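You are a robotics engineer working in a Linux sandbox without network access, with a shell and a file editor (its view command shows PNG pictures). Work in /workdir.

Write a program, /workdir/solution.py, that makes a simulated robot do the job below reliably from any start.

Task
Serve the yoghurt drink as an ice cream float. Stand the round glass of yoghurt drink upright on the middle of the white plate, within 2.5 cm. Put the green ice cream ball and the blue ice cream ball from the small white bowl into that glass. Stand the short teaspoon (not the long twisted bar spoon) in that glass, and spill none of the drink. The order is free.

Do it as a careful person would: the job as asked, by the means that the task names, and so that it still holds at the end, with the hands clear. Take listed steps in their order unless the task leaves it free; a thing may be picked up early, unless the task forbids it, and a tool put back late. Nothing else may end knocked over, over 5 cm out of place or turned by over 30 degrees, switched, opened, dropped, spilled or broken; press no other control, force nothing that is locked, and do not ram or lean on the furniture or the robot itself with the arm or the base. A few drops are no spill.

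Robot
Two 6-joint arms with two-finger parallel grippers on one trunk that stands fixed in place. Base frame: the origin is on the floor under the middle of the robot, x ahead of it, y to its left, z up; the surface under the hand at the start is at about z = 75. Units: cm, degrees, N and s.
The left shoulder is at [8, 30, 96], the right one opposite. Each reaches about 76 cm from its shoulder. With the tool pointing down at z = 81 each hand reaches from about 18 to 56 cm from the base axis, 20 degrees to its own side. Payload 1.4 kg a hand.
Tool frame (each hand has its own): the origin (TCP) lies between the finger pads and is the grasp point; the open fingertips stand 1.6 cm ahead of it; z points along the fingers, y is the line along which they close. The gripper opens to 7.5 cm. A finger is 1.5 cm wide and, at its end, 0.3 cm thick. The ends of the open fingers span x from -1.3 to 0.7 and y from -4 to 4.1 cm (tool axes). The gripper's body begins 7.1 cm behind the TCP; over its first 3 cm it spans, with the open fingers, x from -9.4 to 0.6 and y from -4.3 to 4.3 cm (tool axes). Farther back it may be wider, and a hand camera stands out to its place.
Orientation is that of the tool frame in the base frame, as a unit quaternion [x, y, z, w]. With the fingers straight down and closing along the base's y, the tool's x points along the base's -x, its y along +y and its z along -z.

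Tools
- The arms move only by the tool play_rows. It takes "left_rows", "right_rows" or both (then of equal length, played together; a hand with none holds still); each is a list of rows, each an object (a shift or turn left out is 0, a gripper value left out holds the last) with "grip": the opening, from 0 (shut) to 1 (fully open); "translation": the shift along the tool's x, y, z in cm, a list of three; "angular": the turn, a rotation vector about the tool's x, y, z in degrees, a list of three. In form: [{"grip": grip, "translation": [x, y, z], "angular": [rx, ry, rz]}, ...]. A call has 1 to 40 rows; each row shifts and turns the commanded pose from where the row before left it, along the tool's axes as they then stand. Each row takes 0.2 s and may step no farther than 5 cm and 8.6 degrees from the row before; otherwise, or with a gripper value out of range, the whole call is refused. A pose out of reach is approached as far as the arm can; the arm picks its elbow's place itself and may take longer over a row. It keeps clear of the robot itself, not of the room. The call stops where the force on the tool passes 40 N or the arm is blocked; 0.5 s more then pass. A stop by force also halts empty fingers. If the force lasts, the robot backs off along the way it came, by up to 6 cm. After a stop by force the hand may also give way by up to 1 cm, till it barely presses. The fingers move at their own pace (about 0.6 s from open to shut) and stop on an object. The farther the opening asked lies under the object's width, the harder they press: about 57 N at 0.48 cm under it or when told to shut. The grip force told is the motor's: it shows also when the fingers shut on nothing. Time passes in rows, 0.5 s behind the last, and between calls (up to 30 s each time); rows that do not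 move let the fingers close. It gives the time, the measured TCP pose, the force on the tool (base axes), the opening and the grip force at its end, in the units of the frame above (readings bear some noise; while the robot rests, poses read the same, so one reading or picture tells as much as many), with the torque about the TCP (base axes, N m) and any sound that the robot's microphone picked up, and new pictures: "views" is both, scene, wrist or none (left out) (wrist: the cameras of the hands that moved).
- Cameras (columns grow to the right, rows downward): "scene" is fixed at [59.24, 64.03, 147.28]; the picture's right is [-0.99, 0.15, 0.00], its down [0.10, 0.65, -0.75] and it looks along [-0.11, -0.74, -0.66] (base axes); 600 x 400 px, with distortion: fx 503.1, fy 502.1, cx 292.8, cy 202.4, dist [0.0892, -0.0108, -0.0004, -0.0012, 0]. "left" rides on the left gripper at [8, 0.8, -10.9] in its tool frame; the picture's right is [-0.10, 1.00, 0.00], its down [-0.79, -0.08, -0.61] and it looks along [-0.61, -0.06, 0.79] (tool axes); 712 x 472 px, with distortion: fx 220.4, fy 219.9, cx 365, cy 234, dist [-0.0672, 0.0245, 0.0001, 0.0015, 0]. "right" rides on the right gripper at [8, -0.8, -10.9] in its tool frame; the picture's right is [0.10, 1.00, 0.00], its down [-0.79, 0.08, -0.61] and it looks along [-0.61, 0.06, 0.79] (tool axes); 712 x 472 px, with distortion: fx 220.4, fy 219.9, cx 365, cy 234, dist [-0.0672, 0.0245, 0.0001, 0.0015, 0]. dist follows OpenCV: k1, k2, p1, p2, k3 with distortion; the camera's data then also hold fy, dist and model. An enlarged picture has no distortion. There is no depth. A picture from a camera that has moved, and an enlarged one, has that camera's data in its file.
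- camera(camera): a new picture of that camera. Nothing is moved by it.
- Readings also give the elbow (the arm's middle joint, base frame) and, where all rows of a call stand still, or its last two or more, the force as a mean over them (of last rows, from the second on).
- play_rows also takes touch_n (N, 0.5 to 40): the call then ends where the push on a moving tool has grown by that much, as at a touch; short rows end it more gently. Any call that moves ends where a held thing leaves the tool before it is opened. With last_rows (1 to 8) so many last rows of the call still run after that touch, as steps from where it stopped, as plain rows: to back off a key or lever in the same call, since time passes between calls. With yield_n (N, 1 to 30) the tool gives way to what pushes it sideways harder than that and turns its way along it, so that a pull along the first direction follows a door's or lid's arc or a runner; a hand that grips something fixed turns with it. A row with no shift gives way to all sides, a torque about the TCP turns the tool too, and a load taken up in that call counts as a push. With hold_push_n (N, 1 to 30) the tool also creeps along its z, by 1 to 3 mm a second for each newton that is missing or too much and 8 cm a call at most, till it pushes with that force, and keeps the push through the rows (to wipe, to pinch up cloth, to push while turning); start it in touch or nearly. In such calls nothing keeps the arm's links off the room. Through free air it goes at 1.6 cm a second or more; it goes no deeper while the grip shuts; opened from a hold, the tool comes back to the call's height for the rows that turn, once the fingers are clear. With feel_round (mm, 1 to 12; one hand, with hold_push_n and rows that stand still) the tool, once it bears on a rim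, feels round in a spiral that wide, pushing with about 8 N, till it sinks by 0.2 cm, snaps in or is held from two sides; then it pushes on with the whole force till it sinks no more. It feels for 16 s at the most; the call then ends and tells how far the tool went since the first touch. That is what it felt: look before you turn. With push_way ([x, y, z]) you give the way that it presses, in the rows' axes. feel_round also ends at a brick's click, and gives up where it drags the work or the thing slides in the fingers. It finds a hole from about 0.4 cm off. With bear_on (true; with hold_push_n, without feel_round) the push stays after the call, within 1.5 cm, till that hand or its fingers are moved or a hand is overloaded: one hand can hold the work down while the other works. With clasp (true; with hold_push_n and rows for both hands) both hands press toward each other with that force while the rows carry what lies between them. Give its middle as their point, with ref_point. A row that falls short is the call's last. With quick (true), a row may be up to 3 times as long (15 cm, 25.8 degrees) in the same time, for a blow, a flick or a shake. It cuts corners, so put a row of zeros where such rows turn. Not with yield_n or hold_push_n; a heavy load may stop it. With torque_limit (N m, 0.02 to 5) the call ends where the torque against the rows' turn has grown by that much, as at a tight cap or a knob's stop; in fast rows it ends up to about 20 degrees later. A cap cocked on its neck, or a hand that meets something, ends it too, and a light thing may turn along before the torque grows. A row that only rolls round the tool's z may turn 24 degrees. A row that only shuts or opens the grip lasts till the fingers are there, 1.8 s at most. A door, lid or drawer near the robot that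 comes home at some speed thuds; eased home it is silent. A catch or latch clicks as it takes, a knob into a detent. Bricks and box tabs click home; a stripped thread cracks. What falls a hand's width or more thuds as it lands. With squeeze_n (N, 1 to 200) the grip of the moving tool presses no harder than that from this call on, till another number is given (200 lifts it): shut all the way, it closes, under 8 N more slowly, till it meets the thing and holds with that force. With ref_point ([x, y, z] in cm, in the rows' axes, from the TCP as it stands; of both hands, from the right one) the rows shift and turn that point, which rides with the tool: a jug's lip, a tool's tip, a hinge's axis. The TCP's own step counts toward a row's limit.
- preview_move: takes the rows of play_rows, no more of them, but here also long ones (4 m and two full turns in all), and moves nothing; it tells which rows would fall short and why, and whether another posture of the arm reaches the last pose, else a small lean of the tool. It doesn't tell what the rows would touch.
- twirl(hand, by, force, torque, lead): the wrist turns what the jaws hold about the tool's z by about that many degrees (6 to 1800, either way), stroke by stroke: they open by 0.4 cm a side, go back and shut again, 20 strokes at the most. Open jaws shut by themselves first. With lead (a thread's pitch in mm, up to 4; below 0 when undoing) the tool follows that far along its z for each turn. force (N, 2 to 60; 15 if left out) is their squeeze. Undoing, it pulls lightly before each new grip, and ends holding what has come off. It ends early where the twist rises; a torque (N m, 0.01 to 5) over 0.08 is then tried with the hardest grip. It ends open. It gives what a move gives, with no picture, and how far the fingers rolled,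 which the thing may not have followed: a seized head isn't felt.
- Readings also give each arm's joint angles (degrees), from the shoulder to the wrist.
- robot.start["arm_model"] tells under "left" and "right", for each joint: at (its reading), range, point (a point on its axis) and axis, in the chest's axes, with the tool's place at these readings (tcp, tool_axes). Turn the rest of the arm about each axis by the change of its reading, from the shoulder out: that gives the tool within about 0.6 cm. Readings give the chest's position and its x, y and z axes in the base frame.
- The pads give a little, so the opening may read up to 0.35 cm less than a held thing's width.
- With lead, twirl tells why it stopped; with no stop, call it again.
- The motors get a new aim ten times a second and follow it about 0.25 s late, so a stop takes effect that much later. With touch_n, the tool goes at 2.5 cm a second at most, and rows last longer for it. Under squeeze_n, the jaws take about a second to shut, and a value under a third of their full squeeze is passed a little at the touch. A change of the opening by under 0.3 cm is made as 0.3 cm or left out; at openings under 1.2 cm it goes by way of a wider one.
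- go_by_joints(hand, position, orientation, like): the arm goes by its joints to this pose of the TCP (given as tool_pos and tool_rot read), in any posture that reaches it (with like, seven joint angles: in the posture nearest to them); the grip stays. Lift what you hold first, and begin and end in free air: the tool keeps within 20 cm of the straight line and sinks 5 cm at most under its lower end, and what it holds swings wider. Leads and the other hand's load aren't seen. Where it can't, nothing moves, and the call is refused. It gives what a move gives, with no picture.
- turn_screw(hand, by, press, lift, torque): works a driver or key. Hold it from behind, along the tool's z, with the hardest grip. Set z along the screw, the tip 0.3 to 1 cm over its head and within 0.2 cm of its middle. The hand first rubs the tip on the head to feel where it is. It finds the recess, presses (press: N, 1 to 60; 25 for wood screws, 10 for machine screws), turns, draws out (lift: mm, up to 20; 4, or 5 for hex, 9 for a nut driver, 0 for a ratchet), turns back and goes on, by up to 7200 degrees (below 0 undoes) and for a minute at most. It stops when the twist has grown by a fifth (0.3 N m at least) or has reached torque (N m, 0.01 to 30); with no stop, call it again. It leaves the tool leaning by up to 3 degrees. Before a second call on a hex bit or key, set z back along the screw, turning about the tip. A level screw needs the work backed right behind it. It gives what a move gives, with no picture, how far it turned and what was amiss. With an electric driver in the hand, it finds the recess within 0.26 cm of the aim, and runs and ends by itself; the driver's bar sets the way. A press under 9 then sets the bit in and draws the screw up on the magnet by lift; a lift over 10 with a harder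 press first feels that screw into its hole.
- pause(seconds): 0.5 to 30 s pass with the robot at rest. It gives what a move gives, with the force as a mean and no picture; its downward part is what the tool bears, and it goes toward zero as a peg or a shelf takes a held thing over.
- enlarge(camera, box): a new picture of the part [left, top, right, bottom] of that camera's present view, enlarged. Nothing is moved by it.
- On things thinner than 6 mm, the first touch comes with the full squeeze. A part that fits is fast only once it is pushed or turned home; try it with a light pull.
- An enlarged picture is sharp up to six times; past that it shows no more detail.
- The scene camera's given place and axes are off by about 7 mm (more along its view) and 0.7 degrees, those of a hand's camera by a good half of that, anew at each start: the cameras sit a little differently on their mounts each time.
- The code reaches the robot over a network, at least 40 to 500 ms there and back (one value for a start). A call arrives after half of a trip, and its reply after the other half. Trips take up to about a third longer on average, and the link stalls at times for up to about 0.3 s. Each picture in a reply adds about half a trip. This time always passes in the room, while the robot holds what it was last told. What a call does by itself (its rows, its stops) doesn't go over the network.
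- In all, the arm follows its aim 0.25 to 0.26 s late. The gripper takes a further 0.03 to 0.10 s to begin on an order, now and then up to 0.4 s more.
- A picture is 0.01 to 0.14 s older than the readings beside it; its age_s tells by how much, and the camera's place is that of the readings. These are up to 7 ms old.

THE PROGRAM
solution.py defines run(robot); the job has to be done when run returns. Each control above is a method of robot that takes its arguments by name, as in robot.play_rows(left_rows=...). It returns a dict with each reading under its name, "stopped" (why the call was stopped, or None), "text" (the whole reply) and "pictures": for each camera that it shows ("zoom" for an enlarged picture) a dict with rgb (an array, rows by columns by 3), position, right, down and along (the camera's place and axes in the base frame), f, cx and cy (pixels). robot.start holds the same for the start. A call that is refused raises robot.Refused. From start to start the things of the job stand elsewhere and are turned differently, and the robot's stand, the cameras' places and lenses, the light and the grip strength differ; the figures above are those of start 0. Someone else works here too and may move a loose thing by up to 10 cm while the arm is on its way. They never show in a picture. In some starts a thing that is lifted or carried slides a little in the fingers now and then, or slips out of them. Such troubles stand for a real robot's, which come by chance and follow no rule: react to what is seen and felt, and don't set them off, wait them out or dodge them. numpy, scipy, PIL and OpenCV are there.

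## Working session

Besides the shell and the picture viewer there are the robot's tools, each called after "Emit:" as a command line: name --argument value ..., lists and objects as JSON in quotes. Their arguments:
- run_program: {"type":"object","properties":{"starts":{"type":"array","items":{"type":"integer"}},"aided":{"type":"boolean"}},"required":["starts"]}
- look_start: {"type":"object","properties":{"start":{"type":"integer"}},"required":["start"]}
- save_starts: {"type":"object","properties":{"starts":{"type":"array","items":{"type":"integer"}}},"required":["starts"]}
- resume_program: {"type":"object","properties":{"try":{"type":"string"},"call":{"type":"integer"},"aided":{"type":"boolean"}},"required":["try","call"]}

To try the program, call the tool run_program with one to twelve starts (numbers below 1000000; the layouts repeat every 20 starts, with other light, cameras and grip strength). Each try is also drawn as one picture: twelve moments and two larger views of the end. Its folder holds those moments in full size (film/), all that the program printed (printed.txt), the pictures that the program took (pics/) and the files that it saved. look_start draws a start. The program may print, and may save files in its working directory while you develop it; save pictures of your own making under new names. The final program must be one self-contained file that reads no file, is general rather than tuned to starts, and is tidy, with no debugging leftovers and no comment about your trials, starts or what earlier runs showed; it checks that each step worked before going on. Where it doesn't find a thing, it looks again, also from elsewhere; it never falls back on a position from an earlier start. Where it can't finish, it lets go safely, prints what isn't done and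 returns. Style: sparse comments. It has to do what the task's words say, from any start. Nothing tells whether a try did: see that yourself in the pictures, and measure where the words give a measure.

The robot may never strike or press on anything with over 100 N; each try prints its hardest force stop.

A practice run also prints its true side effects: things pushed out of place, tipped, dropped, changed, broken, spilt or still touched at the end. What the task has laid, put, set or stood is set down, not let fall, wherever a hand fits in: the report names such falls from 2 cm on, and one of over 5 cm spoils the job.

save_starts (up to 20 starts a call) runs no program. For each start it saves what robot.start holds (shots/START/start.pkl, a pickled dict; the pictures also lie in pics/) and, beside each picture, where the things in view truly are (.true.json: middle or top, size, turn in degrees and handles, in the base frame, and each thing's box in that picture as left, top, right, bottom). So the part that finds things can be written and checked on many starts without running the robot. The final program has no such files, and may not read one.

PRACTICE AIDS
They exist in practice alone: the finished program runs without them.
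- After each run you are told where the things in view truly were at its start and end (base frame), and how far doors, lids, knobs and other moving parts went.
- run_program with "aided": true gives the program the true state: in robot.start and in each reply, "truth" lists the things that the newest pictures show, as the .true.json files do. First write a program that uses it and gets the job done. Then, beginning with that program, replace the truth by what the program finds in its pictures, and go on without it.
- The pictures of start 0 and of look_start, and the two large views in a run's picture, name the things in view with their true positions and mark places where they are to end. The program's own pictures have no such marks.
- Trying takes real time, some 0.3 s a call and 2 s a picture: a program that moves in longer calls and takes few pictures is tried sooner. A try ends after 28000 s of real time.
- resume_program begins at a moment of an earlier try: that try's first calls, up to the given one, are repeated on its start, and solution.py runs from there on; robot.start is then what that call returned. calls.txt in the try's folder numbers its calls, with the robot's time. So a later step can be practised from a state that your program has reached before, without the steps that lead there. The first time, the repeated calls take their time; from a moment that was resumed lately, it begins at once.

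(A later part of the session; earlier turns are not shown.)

```bash
cd /workdir && ls && cat build.sh && wc -l src/*.py && cat src/job.py
```

```text
__pycache__
build.sh
pics
runs
shots
solution.py
src
start0
tools
#!/bin/bash
# build.sh [final]
cd /workdir/src
if [ "$1" = final ]; then cat base.py find.py fit.py see.py arm.py room.py job.py | grep -v '#D$' > ../solution.py
else cat base.py find.py fit.py see.py arm.py room.py dev.py job.py > ../solution.py; fi
python3 -m py_compile ../solution.py && wc -l ../solution.py
  178 src/arm.py
   45 src/arm0.py
   96 src/arm1.py
  104 src/base.py
   77 src/dev.py
   19 src/e1.py
   28 src/e2.py
   31 src/e3.py
   40 src/e4.py
   71 src/e5.py
  147 src/find.py
   59 src/fit.py
  645 src/job.py
   80 src/room.py
  157 src/see.py
 1777 total


SHAPES = {'plate': plate_outline, 'bowl': bowl_outline, 'glass': glass_outline}
LIKELY = {'plate': 0.48, 'bowl': 0.42, 'glass': 0.5}
SURE = {'plate': 0.64, 'bowl': 0.52, 'glass': 0.58}
BALLS = ('green', 'blue')
GLASS_GRIP_H = 7.25
BALL_IN_HAND, BALL_OPENING = np.array([-0.1, 0, 0.9]), 3.6
SPOON_GRIP, SPOON_OPENING, TIP_CORNER = 3.7, 3.2, np.array([-0.6, 0, 1.6])
TRIES = 6


def turn_by(degrees):
    return rotvec(np.radians(degrees) * UP)


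def apart(a, b):
    return np.linalg.norm(flat(a - b))


class HeldGlass:
    """The glass's foot and axis in the tool frame, and the hand's unread tilt."""

    def __init__(self, arm, look, foot):
        self.arm, self.origin = arm, foot
        self.note(look, foot)
        self.unread = look.tool.T @ arm.R

    def note(self, look, foot):
        self.foot, self.axis = look.tool.T @ (foot - look.tcp), look.tool.T @ UP

    def follow(self, look):
        tilt = np.cross(look.tool @ self.axis, UP)[:2]
        foot, tilt, score = look.measure(glass_outline, look.tcp + look.tilted(tilt).tool @ self.foot, 0.8, tilt)
        log_fit(look, 'glass', foot, tilt, score)  #D
        if score > LIKELY['glass']:
            self.note(look.tilted(tilt), foot)
            log('held', self.foot, self.axis)  #D

    def upright(self, yaw):
        """For a heading of the hand: its orientation as read, and the way from it to the foot."""
        R = rotvec(np.cross(self.arm.R @ self.axis, UP)) @ self.arm.R
        R = turn_by(yaw - heading((R @ self.unread)[:, 2])) @ R
        return R @ self.unread, R @ self.foot


class Job:
    def __init__(self, robot):
        self.robot, self.room = robot, Room()
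        self.arms = [Arm(robot, 'right'), Arm(robot, 'left')]
        self.scene_error = np.zeros(3)
        self.last_seen, self.lifted, self.changed = {}, set(), False

    def take(self, arm):
        for other in self.arms:
            if other is not arm:
                other.park()
        return arm

    def travel(self, arm, p, R, load=None, **options):
        q = arm.solve(p, R)
        if q is None:
            raise Trouble('a place is out of reach')
        body = hand_points(arm.width)
        self.take(arm).swing(q, body if load is None else np.vstack([body, load]), **options)

    def seize(self, arm, name, squeeze):
        self.changed = True
        arm.seize(name, squeeze)
        self.lifted.add(name)

    def deliver(self, arm, action, put_back=None):
        """Tries action for as long as the hand has its load; failing that, puts the load back."""
        name = arm.held
        for attempt in [action] * 3 + [put_back or (lambda: self.put_back(arm))] * 2:
            try:
                return attempt()
            except Trouble as trouble:
                print(f'{TITLES[name]} is not there yet: {trouble}')
                log('trouble', trouble)  #D
                if not (arm.held and arm.holds(name)):
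                    arm.held, self.last_seen[name] = None, flat(arm.p) + TABLE * UP
                    return None
        arm.lower(arm.p, TABLE, step=0.8)
        arm.release(1.5)

    def put_back(self, arm):
        p, R = arm.took
        arm.rise(22 if arm.held == 'spoon' else 13)
        self.travel(arm, p + 9 * UP, R)
        arm.reach(p + 1.5 * UP, step=0.8)
        arm.lower(p, p[2] - 0.5)
        arm.release(1.2)

    # Finding things

    def scene(self):
        return View(self.robot.camera(camera='scene')['pictures']['scene'])

    def overviews(self):
        """The counter from the fixed camera, then from the hands, turned several ways."""
        for arm in self.arms:
            arm.park()
        yield self.scene()
        for turn in (35, 0, 65):
            for arm in self.arms:
                self.take(arm).fold(turn)
                yield arm.look()

    def guesses(self, name):
        for view in self.overviews():
            by_hand = isinstance(view, Look)
            plan = Plan(view, cell=0.3 if by_hand and name in SHAPES else 0.2)
            if name in BALLS:
                score = 1.5 * plan.ball(name, TABLE + BALL_R + 0.4)
            else:
                score = plan.spoon()[0] if name == 'spoon' else getattr(plan, name)()
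            for value, xy in plan.peaks(score, 2, 6.0):
                log('guess', name, round(value, 2), xy, rel(name, xy))  #D
                if value > 0.4:
                    yield np.r_[xy, TABLE] - (0 if by_hand else self.scene_error)

    def vantage(self, target, distance, steepest):
        """An arm and a pose from which its camera shows target."""
        arms = [arm for arm in self.arms if arm.held] or self.arms
        for pitch in range(steepest, 60, 10):
            for arm in sorted(arms, key=lambda a: np.linalg.norm(target - a.base) + (12 if a.parked else 0)):
                for turn in (0, 25, -25, 50, -50):
                    R = tool_frame(heading(target - arm.base) + turn, pitch)
                    p = target - distance * R[:, 2]
                    p[2] = max(p[2], TABLE + (22 if arm.held == 'spoon' else 18.5 if 'spoon' in self.lifted else 14))
                    if self.room.clearance(p + hand_points(OPEN) @ R.T, ('clutter',)) > 2.5 and arm.solve(p, R) is not None:
                        return arm, p, R
        return None

    def looks(self, places, distance=17, steepest=12):
        """Each place that a hand can get to see, with its picture."""
        for place in places:
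            found = self.vantage(place, distance, steepest)
            if found:
                arm, p, R = found
                self.travel(arm, p, R, grip=None if arm.held else OPEN)
                yield place, arm.look()

    def measure(self, look, name, reaches, near=None, **options):
        """Updates where a round thing is. Gives the look with its tilt mended, or None."""
        fits = []
        for reach in reaches:
            foot, tilt, score = look.measure(SHAPES[name], self.room.at[name] if near is None else near, reach, **options)
            log_fit(look, name, foot, tilt, score)  #D
            if score > LIKELY[name] and -2.5 < foot[2] - TABLE < 3.5:
                fits.append((score, foot, tilt))
                if score > SURE[name]:
                    break
        if not fits:
            return None
        _, self.room.at[name], tilt = max(fits, key=lambda fit: fit[0])
        return look.tilted(tilt)

    def find(self, name, steepest=12):
        """Brings a hand's camera over a round thing and measures it."""
        known = [self.room.at[name]] if name in self.room.at else []
        for place, look in self.looks(itertools.chain(known, self.guesses(name)), 15 if name == 'bowl' else 17, steepest):
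            look = self.measure(look, name, (2.0, 5.0), near=flat(place) + (TABLE + 0.5) * UP)
            if look:
                return look
        self.room.at.pop(name, None)
        raise Trouble(f'{TITLES[name]} was not found')

    def survey(self):
        for arm in self.arms:
            arm.park()
        plan = Plan(self.scene())
        for name in SHAPES:
            value, xy = plan.peaks(getattr(plan, name)(), 1)[0]
            log('survey', name, round(value, 2), xy, rel(name, xy))  #D
            if value > 0.5:
                self.room.at[name] = np.r_[xy, TABLE]
        seen = self.room.at.get('plate')
        self.find('plate')
        if seen is not None and apart(seen, self.room.at['plate']) < 5:
            self.scene_error = flat(seen - self.room.at['plate'])
            for name in set(self.room.at) - {'plate'}:
                self.room.at[name] = self.room.at[name] - self.scene_error

    # The glass

    def glass_grasp(self, foot):
        """The arm and the steepest side grasp that reach the glass with some way to spare."""
        for spare, pitch in [(1.6, pitch) for pitch in range(45, 66, 3)] + [(0.7, pitch) for pitch in range(63, 73, 3)] + [(-0.5, 72)]:
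            for arm in sorted(self.arms, key=lambda a: np.linalg.norm(foot - a.base)):
                for turn in (0, 15, -15, 30, -30, 45, -45):
                    R = tool_frame(heading(foot - arm.base) + turn, pitch)
                    p, ahead = foot + (GLASS_GRIP_H + 0.65 / np.sin(np.radians(pitch))) * UP, unit(flat(R[:, 2]))
                    way = np.array([p - back * R[:, 2] + hand_points(OPEN) @ R.T for back in (0, 4, 8)])
                    if self.room.clearance(way, ('glass', 'plate')).min() > 1.5 and all(
                            arm.solve(p + d, R) is not None for d in (spare * ahead, (spare - 1) * ahead + 6 * UP, 2 * UP - 12 * R[:, 2])):
                        return arm, R, p - foot
        raise Trouble('the glass is out of reach')

    def grasp_glass(self):
        if 'glass' not in self.room.at:
            self.find('glass')
        foot = self.room.at['glass']
        arm, R, grip = self.glass_grasp(foot)
        self.travel(arm, foot + grip - 12 * R[:, 2] + 2 * UP, R, grip=OPEN)
        for back, reach, leeway in ((6.5, 2.0, 5.0), (3.0, 1.0, 2.0), (0.0, 0.7, 1.5), (0.0, 0.5, 1.5)):
            if not self.measure(arm.look(), 'glass', (reach, 5.0)):
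                arm.rise(15)
                self.find('glass')
                raise Trouble('the glass was not where it had been seen')
            if apart(self.room.at['glass'], foot) > leeway:
                raise Trouble('the glass has moved')
            foot = self.room.at['glass']
            if np.linalg.norm(foot + grip - back * R[:, 2] - arm.p) > 0.3:
                arm.reach(foot + grip - back * R[:, 2], step=1.5 if back else 0.6, within=0.5 if back else 0.2)
        self.seize(arm, 'glass', 35)
        look = self.measure(arm.look(), 'glass', (0.5, 1.5))
        if not look:
            self.release_glass(arm)
            raise Trouble('the glass does not show in the hand')
        return HeldGlass(arm, look, self.room.at.pop('glass'))

    def release_glass(self, arm):
        arm.release(OPEN)
        arm.shift(2.5 * UP - 1.0 * unit(flat(arm.R[:, 2])), step=0.6)
        arm.shift(5 * UP - 3.0 * unit(flat(arm.R[:, 2])))

    def glass_route(self, glass, spot):
        """The heading and the height with which the held glass gets to spot most freely."""
        arm, choices = glass.arm, []
        now = heading(arm.R[:, 2])
        level, hang = glass.upright(now)
        body = np.vstack([hand_points(arm.width) @ level.T, hang + glass_points()])
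        for turn in heading(spot - arm.base) - now + np.array([0, -10, 10, -20, 20, -30, 30, -45, 45, -60, 60]):
            end = spot - turn_by(turn) @ hang
            if all(arm.solve(end + rise * UP, turn_by(turn) @ level) is not None for rise in (0, 3)):
                gap = self.room.clearance(end + body @ turn_by(turn).T, ('plate',))
                choices.append((min(gap, 3.5) - 0.02 * len(choices), turn, end))
        if not choices:
            raise Trouble('its place is out of reach')
        gap, turn, end = max(choices, key=lambda choice: choice[0])
        lowest = max(spot[2], glass.origin[2] + PLATE_FLOOR * (apart(arm.p, end) > 12)) - hang[2] + 2.6
        for height in lowest + np.arange(0, 10, 0.8):
            way = [flat(arm.p + s * (end - arm.p)) + height * UP + body @ turn_by(s * turn).T for s in np.linspace(0, 1, 25)]
            if self.room.clearance(np.array(way), ('plate',)).min() > min(1.5, gap):
                break
        return now + turn, height

    def step_glass(self, glass, by, yaw, step):
        """Moves the laden hand by what the readings call for, since its sag changes on the way."""
        arm = glass.arm
        arm.shift(by, glass.upright(yaw)[0] @ arm.R.T @ arm.aim_R, step=step, turn=2.0)

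    def carry_glass(self, glass, to_plate):
        arm = glass.arm
        for _ in range(16):
            look = arm.look()
            glass.follow(look)
            spot = self.room.at['plate'] + PLATE_FLOOR * UP if to_plate else glass.origin
            foot = arm.p + arm.R @ glass.unread.T @ glass.foot
            if to_plate and apart(foot, spot) < 3.5:
                tilt = arm.R @ logrot(glass.unread.T)
                look = look.hiding(arm.p + arm.R @ glass.foot + glass_points() @ rotvec(np.cross(UP, arm.R @ glass.axis)).T)
                look = self.measure(look, 'plate', (1.5, 5.0), tilt=tilt[:2], lean=3.0)
                if not look:
                    self.place_from_scene('plate')
                    continue
                if np.linalg.norm(logrot(look.tool @ glass.unread @ arm.R.T)) > np.radians(4):
                    glass.unread = look.tool.T @ arm.R
                spot = self.room.at['plate'] + PLATE_FLOOR * UP
            yaw, height = self.glass_route(glass, spot)
            goal = spot - glass.upright(yaw)[1]
            if apart(goal, arm.p) < 1.3 and abs(yaw - heading(arm.R[:, 2])) < 12:
                return self.set_glass_down(glass, spot)
            now, here = heading(arm.R[:, 2]), arm.p - 0.5 * unit(flat(arm.R[:, 2]))
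            for _ in range(7):
                if arm.p[2] < height - 0.5:
                    self.step_glass(glass, (flat(here) + height * UP - arm.p).clip(-1, [1, 1, 2.5]), now, 0.5)
            share = 1 / np.ceil(apart(goal, arm.p) / 10)
            self.step_glass(glass, share * flat(goal - arm.p) + (height - arm.p[2]) * UP, now + share * (yaw - now), 1.2)
        raise Trouble('it did not come to its place')

    def place_from_scene(self, name):
        plan = Plan(self.scene())
        value, xy = plan.peaks(getattr(plan, name)(), 1)[0]
        spot = np.r_[xy, self.room.at[name][2]] - self.scene_error
        if value < 0.4 or apart(spot, self.room.at[name]) < 2:
            raise Trouble(f'{TITLES[name]} does not show')
        self.room.at[name] = spot

    def set_glass_down(self, glass, spot):
        """Aims short by the arm's sideways sag, which springs back as the glass is set down."""
        arm, yaw = glass.arm, heading(glass.arm.R[:, 2])
        goal = spot - glass.upright(yaw)[1] + 0.8 * flat(arm.p - arm.aim).clip(-1, 1)
        self.step_glass(glass, flat(goal - arm.p), yaw, 0.5)
        touched = arm.lower(goal, goal[2] - 1.5)
        log('set down', touched, arm.p - goal)  #D
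        if not touched or arm.p[2] > goal[2] + 1.5:
            raise Trouble('it did not come to stand')
        self.room.at['glass'] = spot
        self.release_glass(arm)

    def place_glass(self):
        if 'plate' not in self.room.at:
< truncated lines 338-388 >
...om.at:
                return True
        if elsewhere(itertools.chain([self.room.at[name] for name in ('glass', 'bowl') if name in self.room.at], self.guesses(colour))):
            return False
        raise Trouble(f'{TITLES[colour]} was not found')

    def ball_grasp(self, colour):
        ball, hand = self.room.at[colour], hand_points(BALL_OPENING) - BALL_IN_HAND
        frames = [(pitch, turn, roll) for pitch in (0, 10, 20, 30, 40, 50) for turn in (range(-180, 180, 20) if pitch else [0])
                  for roll in range(-180, 180, 10) if np.sin(np.radians(pitch)) * abs(np.sin(np.radians(roll))) < 0.3]
        tips, choices = np.linalg.norm(hand, axis=1) < 3.0, []
        for arm in self.arms:
            Rs = np.array([tool_frame(heading(ball - arm.base) + turn, pitch, roll) for pitch, turn, roll in frames])
            pts = ball + hand @ Rs.transpose(0, 2, 1)
            gap = self.room.clearance(pts + 0.4 * UP * tips[:, None], (colour, 'clutter'))
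            wide = self.room.clearance(pts[:, hand[:, 2] < -5], set(self.room.at) - {'glass'})
            for R, near, far, (pitch, turn, roll) in zip(Rs, gap, wide, frames):
                awkward = abs((turn - roll + 180) % 360 - 180) / 600 + abs(R[2, 1]) * 0.7 + pitch * (1 - np.cos(np.radians(turn))) / 150 + max(pitch - 20, 0) / 40
                if near > -0.4 and far > 0.5:
                    choices.append((1.5 * min(near, 0.9) + 0.5 * min(far - 2.5, 0) - awkward - 0.3 * arm.parked, len(choices), arm, R))
        for value, _, arm, R in sorted(choices, reverse=True)[:1500]:
            if all(arm.solve(ball - R @ BALL_IN_HAND + rise * UP, R) is not None for rise in (0, 11)):
                log('ball grasp', arm.side, round(value, 2), 'z', R[:, 2], 'x', R[:, 0])  #D
                return arm, R
        raise Trouble(f'{TITLES[colour]} is out of reach')

    def track_ball(self, arm, colour, in_bowl, reach, leeway):
        """The hand's place for gripping the ball, from a fresh picture."""
        ball, look = self.room.at.pop(colour), arm.look()
        if in_bowl:
            look = self.measure(look, 'bowl', (reach, 5.0))
            if look:
                self.spot_balls_in_bowl(look)
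        else:
            self.spot_ball(look, colour, ball, leeway, height=0.6)
        if colour not in self.room.at or apart(self.room.at[colour], ball) > leeway:
            raise Trouble(f'{TITLES[colour]} is not where it was')
        return self.room.at[colour] - look.tool @ BALL_IN_HAND

    def pick_ball(self, colour):
        in_bowl = self.find_ball(colour)
        arm, R = self.ball_grasp(colour)
        self.travel(arm, self.room.at[colour] - R @ BALL_IN_HAND + 10 * UP, R, grip=BALL_OPENING)
        arm.reach(self.track_ball(arm, colour, in_bowl, 1.5, 3.0) + 3.2 * UP, step=1.2, within=0.4)
        goal = self.track_ball(arm, colour, in_bowl, 0.8, 1.5)
        arm.reach(goal, step=0.5, within=0.3, slack=1.1)
        if not in_bowl:
            arm.lower(goal, goal[2] - 1.0)
        del self.room.at[colour]
        arm.look()  #D
        self.seize(arm, colour, 3)
        return arm

    def drop_ball(self, arm):
        arm.rise()
        top = self.room.at['glass'] + 9.2 * UP
        for pitch in (17, 24, 31, 38, 45):
            R = tool_frame(heading(top - arm.base), pitch)
            spot = unit(flat(R[:, 2])) * (pitch - 15) * 0.035 - R @ BALL_IN_HAND
            if all(arm.solve(top + spot + R[:, 2] * 2 + rise * UP, R) is not None for rise in (0, 7)):
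                break
        self.travel(arm, top + spot + (8 if 'spoon' in self.lifted else 5) * UP, R, step=1.5)
        for rise, reach, leeway in ((1.8, 2.0, 4.0), (-1.7, 0.7, 1.5)):
            self.face_glass(arm, reach, leeway)
            log_truth(arm.held)  #D
            arm.reach(self.room.at['glass'] + spot + (9.2 + rise) * UP, step=0.7, within=0.3)
        self.face_glass(arm, 0.5, 1.5)
        log_truth(arm.held)  #D
        miss = arm.p - self.room.at['glass'] - spot
        if apart(miss, 0) > 1.3 or miss[2] > 9.2:
            raise Trouble('it did not get into the mouth of the glass')
        arm.release(0.8)
        arm.shift(7 * UP, step=0.8)

    def add_ball(self, colour):
        arm = self.pick_ball(colour)
        self.deliver(arm, lambda: self.drop_ball(arm))

    # The spoon

    def spot_spoon(self, look, near, reach, least, headings=range(0, 360, 6)):
        plan = Plan.around(look, near, reach + 11, 0.125)
        score, headings = plan.spoon(near[2], headings)
        i, j = np.unravel_index((score * (plan.distance(near) < reach)).argmax(), score.shape)
        log_spoon(look, np.array([plan.x[i], plan.y[j], near[2]]), headings[i, j], score[i, j])  #D
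        if score[i, j] < least:
            return None
        self.last_seen['spoon'] = np.array([plan.x[i], plan.y[j], near[2]])
        return self.last_seen['spoon'], turn_by(headings[i, j])[:, 0]

    def find_spoon(self):
        known = [self.last_seen.pop('spoon')] if 'spoon' in self.last_seen else []
        for place, look in self.looks(itertools.chain(known, self.guesses('spoon'))):
            spoon = self.spot_spoon(look, place, 13, 0.48)
            if spoon:
                self.room.map_clutter(look, *spoon)
                return spoon
        raise Trouble('the teaspoon was not found')

    def spoon_grasp(self, arm, spot, way, slant, banks=(0, 12, -12, 22, -22)):
        """A pose with the finger ends on spot and the tool's x toward way, if the hand fits there."""
        c, s = np.cos(np.radians(slant)), np.sin(np.radians(slant))
        x, z = c * way + s * UP, s * way - c * UP
        hand = hand_points(SPOON_OPENING)
        for bank in banks:
            R = rotvec(np.radians(bank) * way) @ np.c_[x, np.cross(z, x), z]
            p = spot - R @ TIP_CORNER
            if self.room.clearance(p + hand[hand[:, 2] < -2] @ R.T) > 1.8 and all(arm.solve(p + rise * UP, R) is not None for rise in (-1, 11)):
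                return R
        return None

    def spoon_entry(self, arm, slant):
        """The hand's orientation with the held spoon standing in the glass."""
        foot, choices = self.room.at['glass'], []
        for lean in (15, 21):
            for turn in (0, 15, -15, 30, -30, 45, -45, 60, -60):
                R = tool_frame(heading(foot - arm.base) + turn, 90 - slant - lean)
                p, back = foot + 11 * UP, -unit(flat(R[:, 2]))
                gap = self.room.clearance(p + hand_points(SPOON_OPENING) @ R.T, ('glass', 'clutter'))
                if gap > 1.8 and all(arm.solve(p + d, R) is not None for d in (-UP, 12 * UP, 12 * UP + 8 * back)):
                    choices.append((min(gap, 4) - abs(turn) / 60 - lean / 10, len(choices), R))
        return max(choices)[2] if choices else None

    def spoon_plan(self, centre, way, slants=(25, 20, 15, 10, 5)):
        for banks, slant in itertools.product(((0,), (12, -12), (22, -22)), slants):
            for arm in sorted(self.arms, key=lambda a: a.parked):
                R = self.spoon_grasp(arm, centre - SPOON_GRIP * way, way, slant, banks)
                if R is not None and self.spoon_entry(arm, slant) is not None:
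                    return arm, R, slant
        return None

    def pick_spoon(self, arm, R, centre, way, along):
        """Takes the spoon at along from its middle. Gives its middle and its tip in the tool frame."""
        self.travel(arm, centre + along * way - R @ TIP_CORNER + 10 * UP, R, grip=SPOON_OPENING)
        for rise, reach, turn in ((3.5, 4.0, 20), (1.5, 1.5, 8)):
            spoon = self.spot_spoon(arm.look(), centre, reach, 0.38, heading(way) + np.linspace(-turn, turn, 17))
            if not spoon:
                raise Trouble('the teaspoon is not where it was')
            R, (centre, way) = turn_by(heading(spoon[1]) - heading(way)) @ R, spoon
            p = centre + along * way - R @ TIP_CORNER
            arm.shift(p + (rise + self.room.ground(p) - TABLE) * UP - arm.p, R, step=1.0)
        touched = arm.lower(p, p[2] - 2.0)
        log('spoon touch', touched, arm.p - p)  #D
        arm.look()  #D
        self.seize(arm, 'spoon', 30)
        arm.look()  #D
        axis = R.T @ unit(way + 0.09 * UP)
        middle = TIP_CORNER + R.T @ (0.5 * UP) - along * axis
        return middle, middle + SPOON_L / 2 * axis

    def lift_spoon(self, arm, load, height):
        """Draws it out from under the robot's platform first."""
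        under = PLATFORM[1, 0] + 2.5 - (arm.p + np.array(load) @ arm.R.T)[:, 0].min()
        if under > 0 and arm.p[2] < PLATFORM[1, 2]:
            arm.shift([under, 0, 2.0], step=0.8)
        arm.rise(height)

    def turn_spoon(self, centre, way):
        """Lays the spoon so that it can be taken with its bowl on the camera's side."""
        moves = [(turn, np.array([x, y, 0])) for turn in range(-120, 121, 20) for x in (-8, -4, 0, 4, 8, 12) for y in (-8, -4, 0, 4, 8)]
        moves.sort(key=lambda move: abs(move[0]) / 15 + np.linalg.norm(move[1]))
        for banks, slant, sense in itertools.product(((0,), (12, -12, 22, -22)), (0, -12, 12, -24, 24), (1, -1)):
            for arm in sorted(self.arms, key=lambda a: a.parked):
                R = self.spoon_grasp(arm, centre, sense * way, slant, banks)
                for turn, by in moves if R is not None else ():
                    Z = turn_by(turn)
                    p = centre + by - Z @ R @ TIP_CORNER
                    if (self.room.clearance(spoon_points(centre + by + 0.5 * UP, Z @ way)) > 3
                            and self.room.clearance(p + hand_points(SPOON_OPENING) @ (Z @ R).T) > 1.8
                            and all(arm.solve(p + rise * UP, Z @ R) is not None for rise in (-1, 11))
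                            and all(self.spoon_plan(centre + by, turn_by(turn + k) @ way, (20,)) for k in (-9, 9))):
                        log('turn spoon', arm.side, sense, slant, turn, by)  #D
                        middle, tip = self.pick_spoon(arm, R, centre, way, 0.0)
                        return self.deliver(arm, lambda: self.lay_spoon(arm, (tip, 2 * middle - tip), p, Z @ R))
        raise Trouble('the teaspoon is out of reach')

    def lay_spoon(self, arm, load, p, R):
        self.lift_spoon(arm, load, 6.5)
        arm.shift(p + 5 * UP - arm.p, R, turn=5.0)
        arm.shift(-2 * UP, step=1.0)
        arm.lower(p, p[2] - 2.0)
        arm.release(SPOON_OPENING)
        self.last_seen['spoon'] = flat(p) + TABLE * UP
        arm.rise()

    def stand_spoon(self, arm, load, slant):
        self.lift_spoon(arm, load, 14 if arm.R[2, 2] < -0.85 else 23)
        entry, tip = self.spoon_entry(arm, slant), load[1]
        if entry is None:
            raise Trouble('the glass is out of reach')
        back = -unit(flat(entry[:, 2]))
        self.travel(arm, self.room.at['glass'] + 11.5 * UP + 8 * back - entry @ tip, entry, load=np.array(load), step=2.0)
        for behind, reach, leeway in ((4.0, 2.0, 4.0), (0.2, 1.0, 1.5)):
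            look = self.face_glass(arm, reach, leeway)
            log_truth('spoon')  #D
            goal = self.room.at['glass'] + behind * back - look.tool @ tip
            arm.reach(goal + 11.5 * UP, step=1.0, within=0.3)
        arm.look()  #D
        log_truth('spoon')  #D
        if arm.lower(goal, goal[2] + 7.0, step=0.7):
            raise Trouble('it met the rim')
        self.face_glass(arm, 0.7, 1.5)
        log_truth('spoon')  #D
        touched = arm.lower(goal + 0.8 * back, goal[2] - 1.0, step=0.6)
        log('spoon in', touched, arm.p - goal)  #D
        self.face_glass(arm, 0.7, 1.5)
        log_truth('spoon')  #D
        if arm.p[2] > goal[2] + 3.0:
            raise Trouble('it did not reach the bottom')
        arm.release(2.3)
        arm.shift(6 * back + 4 * UP, step=0.8)
        arm.rise(19)

    def add_spoon(self):
        spoon = self.find_spoon()
        if self.spoon_plan(*spoon) is None:
            self.turn_spoon(*spoon)
            spoon = self.find_spoon()
        plan = self.spoon_plan(*spoon)
        if plan is None:
            raise Trouble('the teaspoon lies awkwardly')
        arm, R, slant = plan
        log('spoon plan', arm.side, 'z', R[:, 2], 'slant', slant)  #D
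        load = self.pick_spoon(arm, R, *spoon, -SPOON_GRIP)
        self.deliver(arm, lambda: self.stand_spoon(arm, load, slant))

    # The whole job

    def inspect(self):
        """Looks at the glass; gives the things that are where they belong."""
        done, offsets = set(), []
        for steepest in (17, 37):
            look = self.find('glass', steepest)
            foot = self.room.at['glass']
            log('afloat', [round(look.afloat(colour, foot), 2) for colour in BALLS], 'handle', round(look.handle(foot), 2), sorted(self.lifted))  #D
            done |= {colour for colour in BALLS if colour in self.lifted and look.afloat(colour, foot) > 0.3}
            if 'spoon' in self.lifted and look.handle(foot) > 0.6:
                done.add('spoon')
            if self.measure(look.hiding(foot + glass_points()), 'plate', (1.5, 4.0), near=foot - PLATE_FLOOR * UP, height=0.4, lean=1.0):
                offsets.append(apart(foot, self.room.at['plate']))
                log('off the middle', foot - self.room.at['plate'])  #D
            if offsets and np.mean(offsets) < (1.5 if len(offsets) == 1 else 1.9):
                done.add('glass')
            if done >= self.lifted:
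                break
        if not offsets:
            self.room.at.pop('plate', None)
        return done

    def attempt(self, step):
        try:
            return step()
        except Trouble as trouble:
            print(f'trying again: {trouble}')
            log('trouble', trouble)  #D
            return None
        finally:
            self.clear_hands()

    def clear_hands(self):
        for arm in self.arms:
            try:
                arm.rise()
            except Trouble as trouble:
                print(trouble)

    def serve(self):
        """Gives the things that did not get to their places."""
        steps = {'glass': self.place_glass, 'green': lambda: self.add_ball('green'), 'blue': lambda: self.add_ball('blue'), 'spoon': self.add_spoon}
        done, tries = set(), dict.fromkeys(steps, 0)
        self.attempt(self.survey)
        while True:
            left = [name for name in steps if name not in done and tries[name] < TRIES and (name == 'glass' or 'glass' in self.room.at)]
            if not left:
                return [name for name in steps if name not in done]
            tries[left[0]] += 1
            self.attempt(steps[left[0]])
            if self.changed:
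                done, self.changed = self.attempt(self.inspect) or set(), False


def run(robot):
    robot = Spy(robot)  #D
    job = Job(robot)
    left = job.serve()
    for arm in job.arms:
        job.attempt(arm.park)
    for name in left:
        print(f'not done: {TITLES[name]} is not seen', 'on the middle of the plate' if name == 'glass' else 'in the glass')
    robot.done()  #D
```

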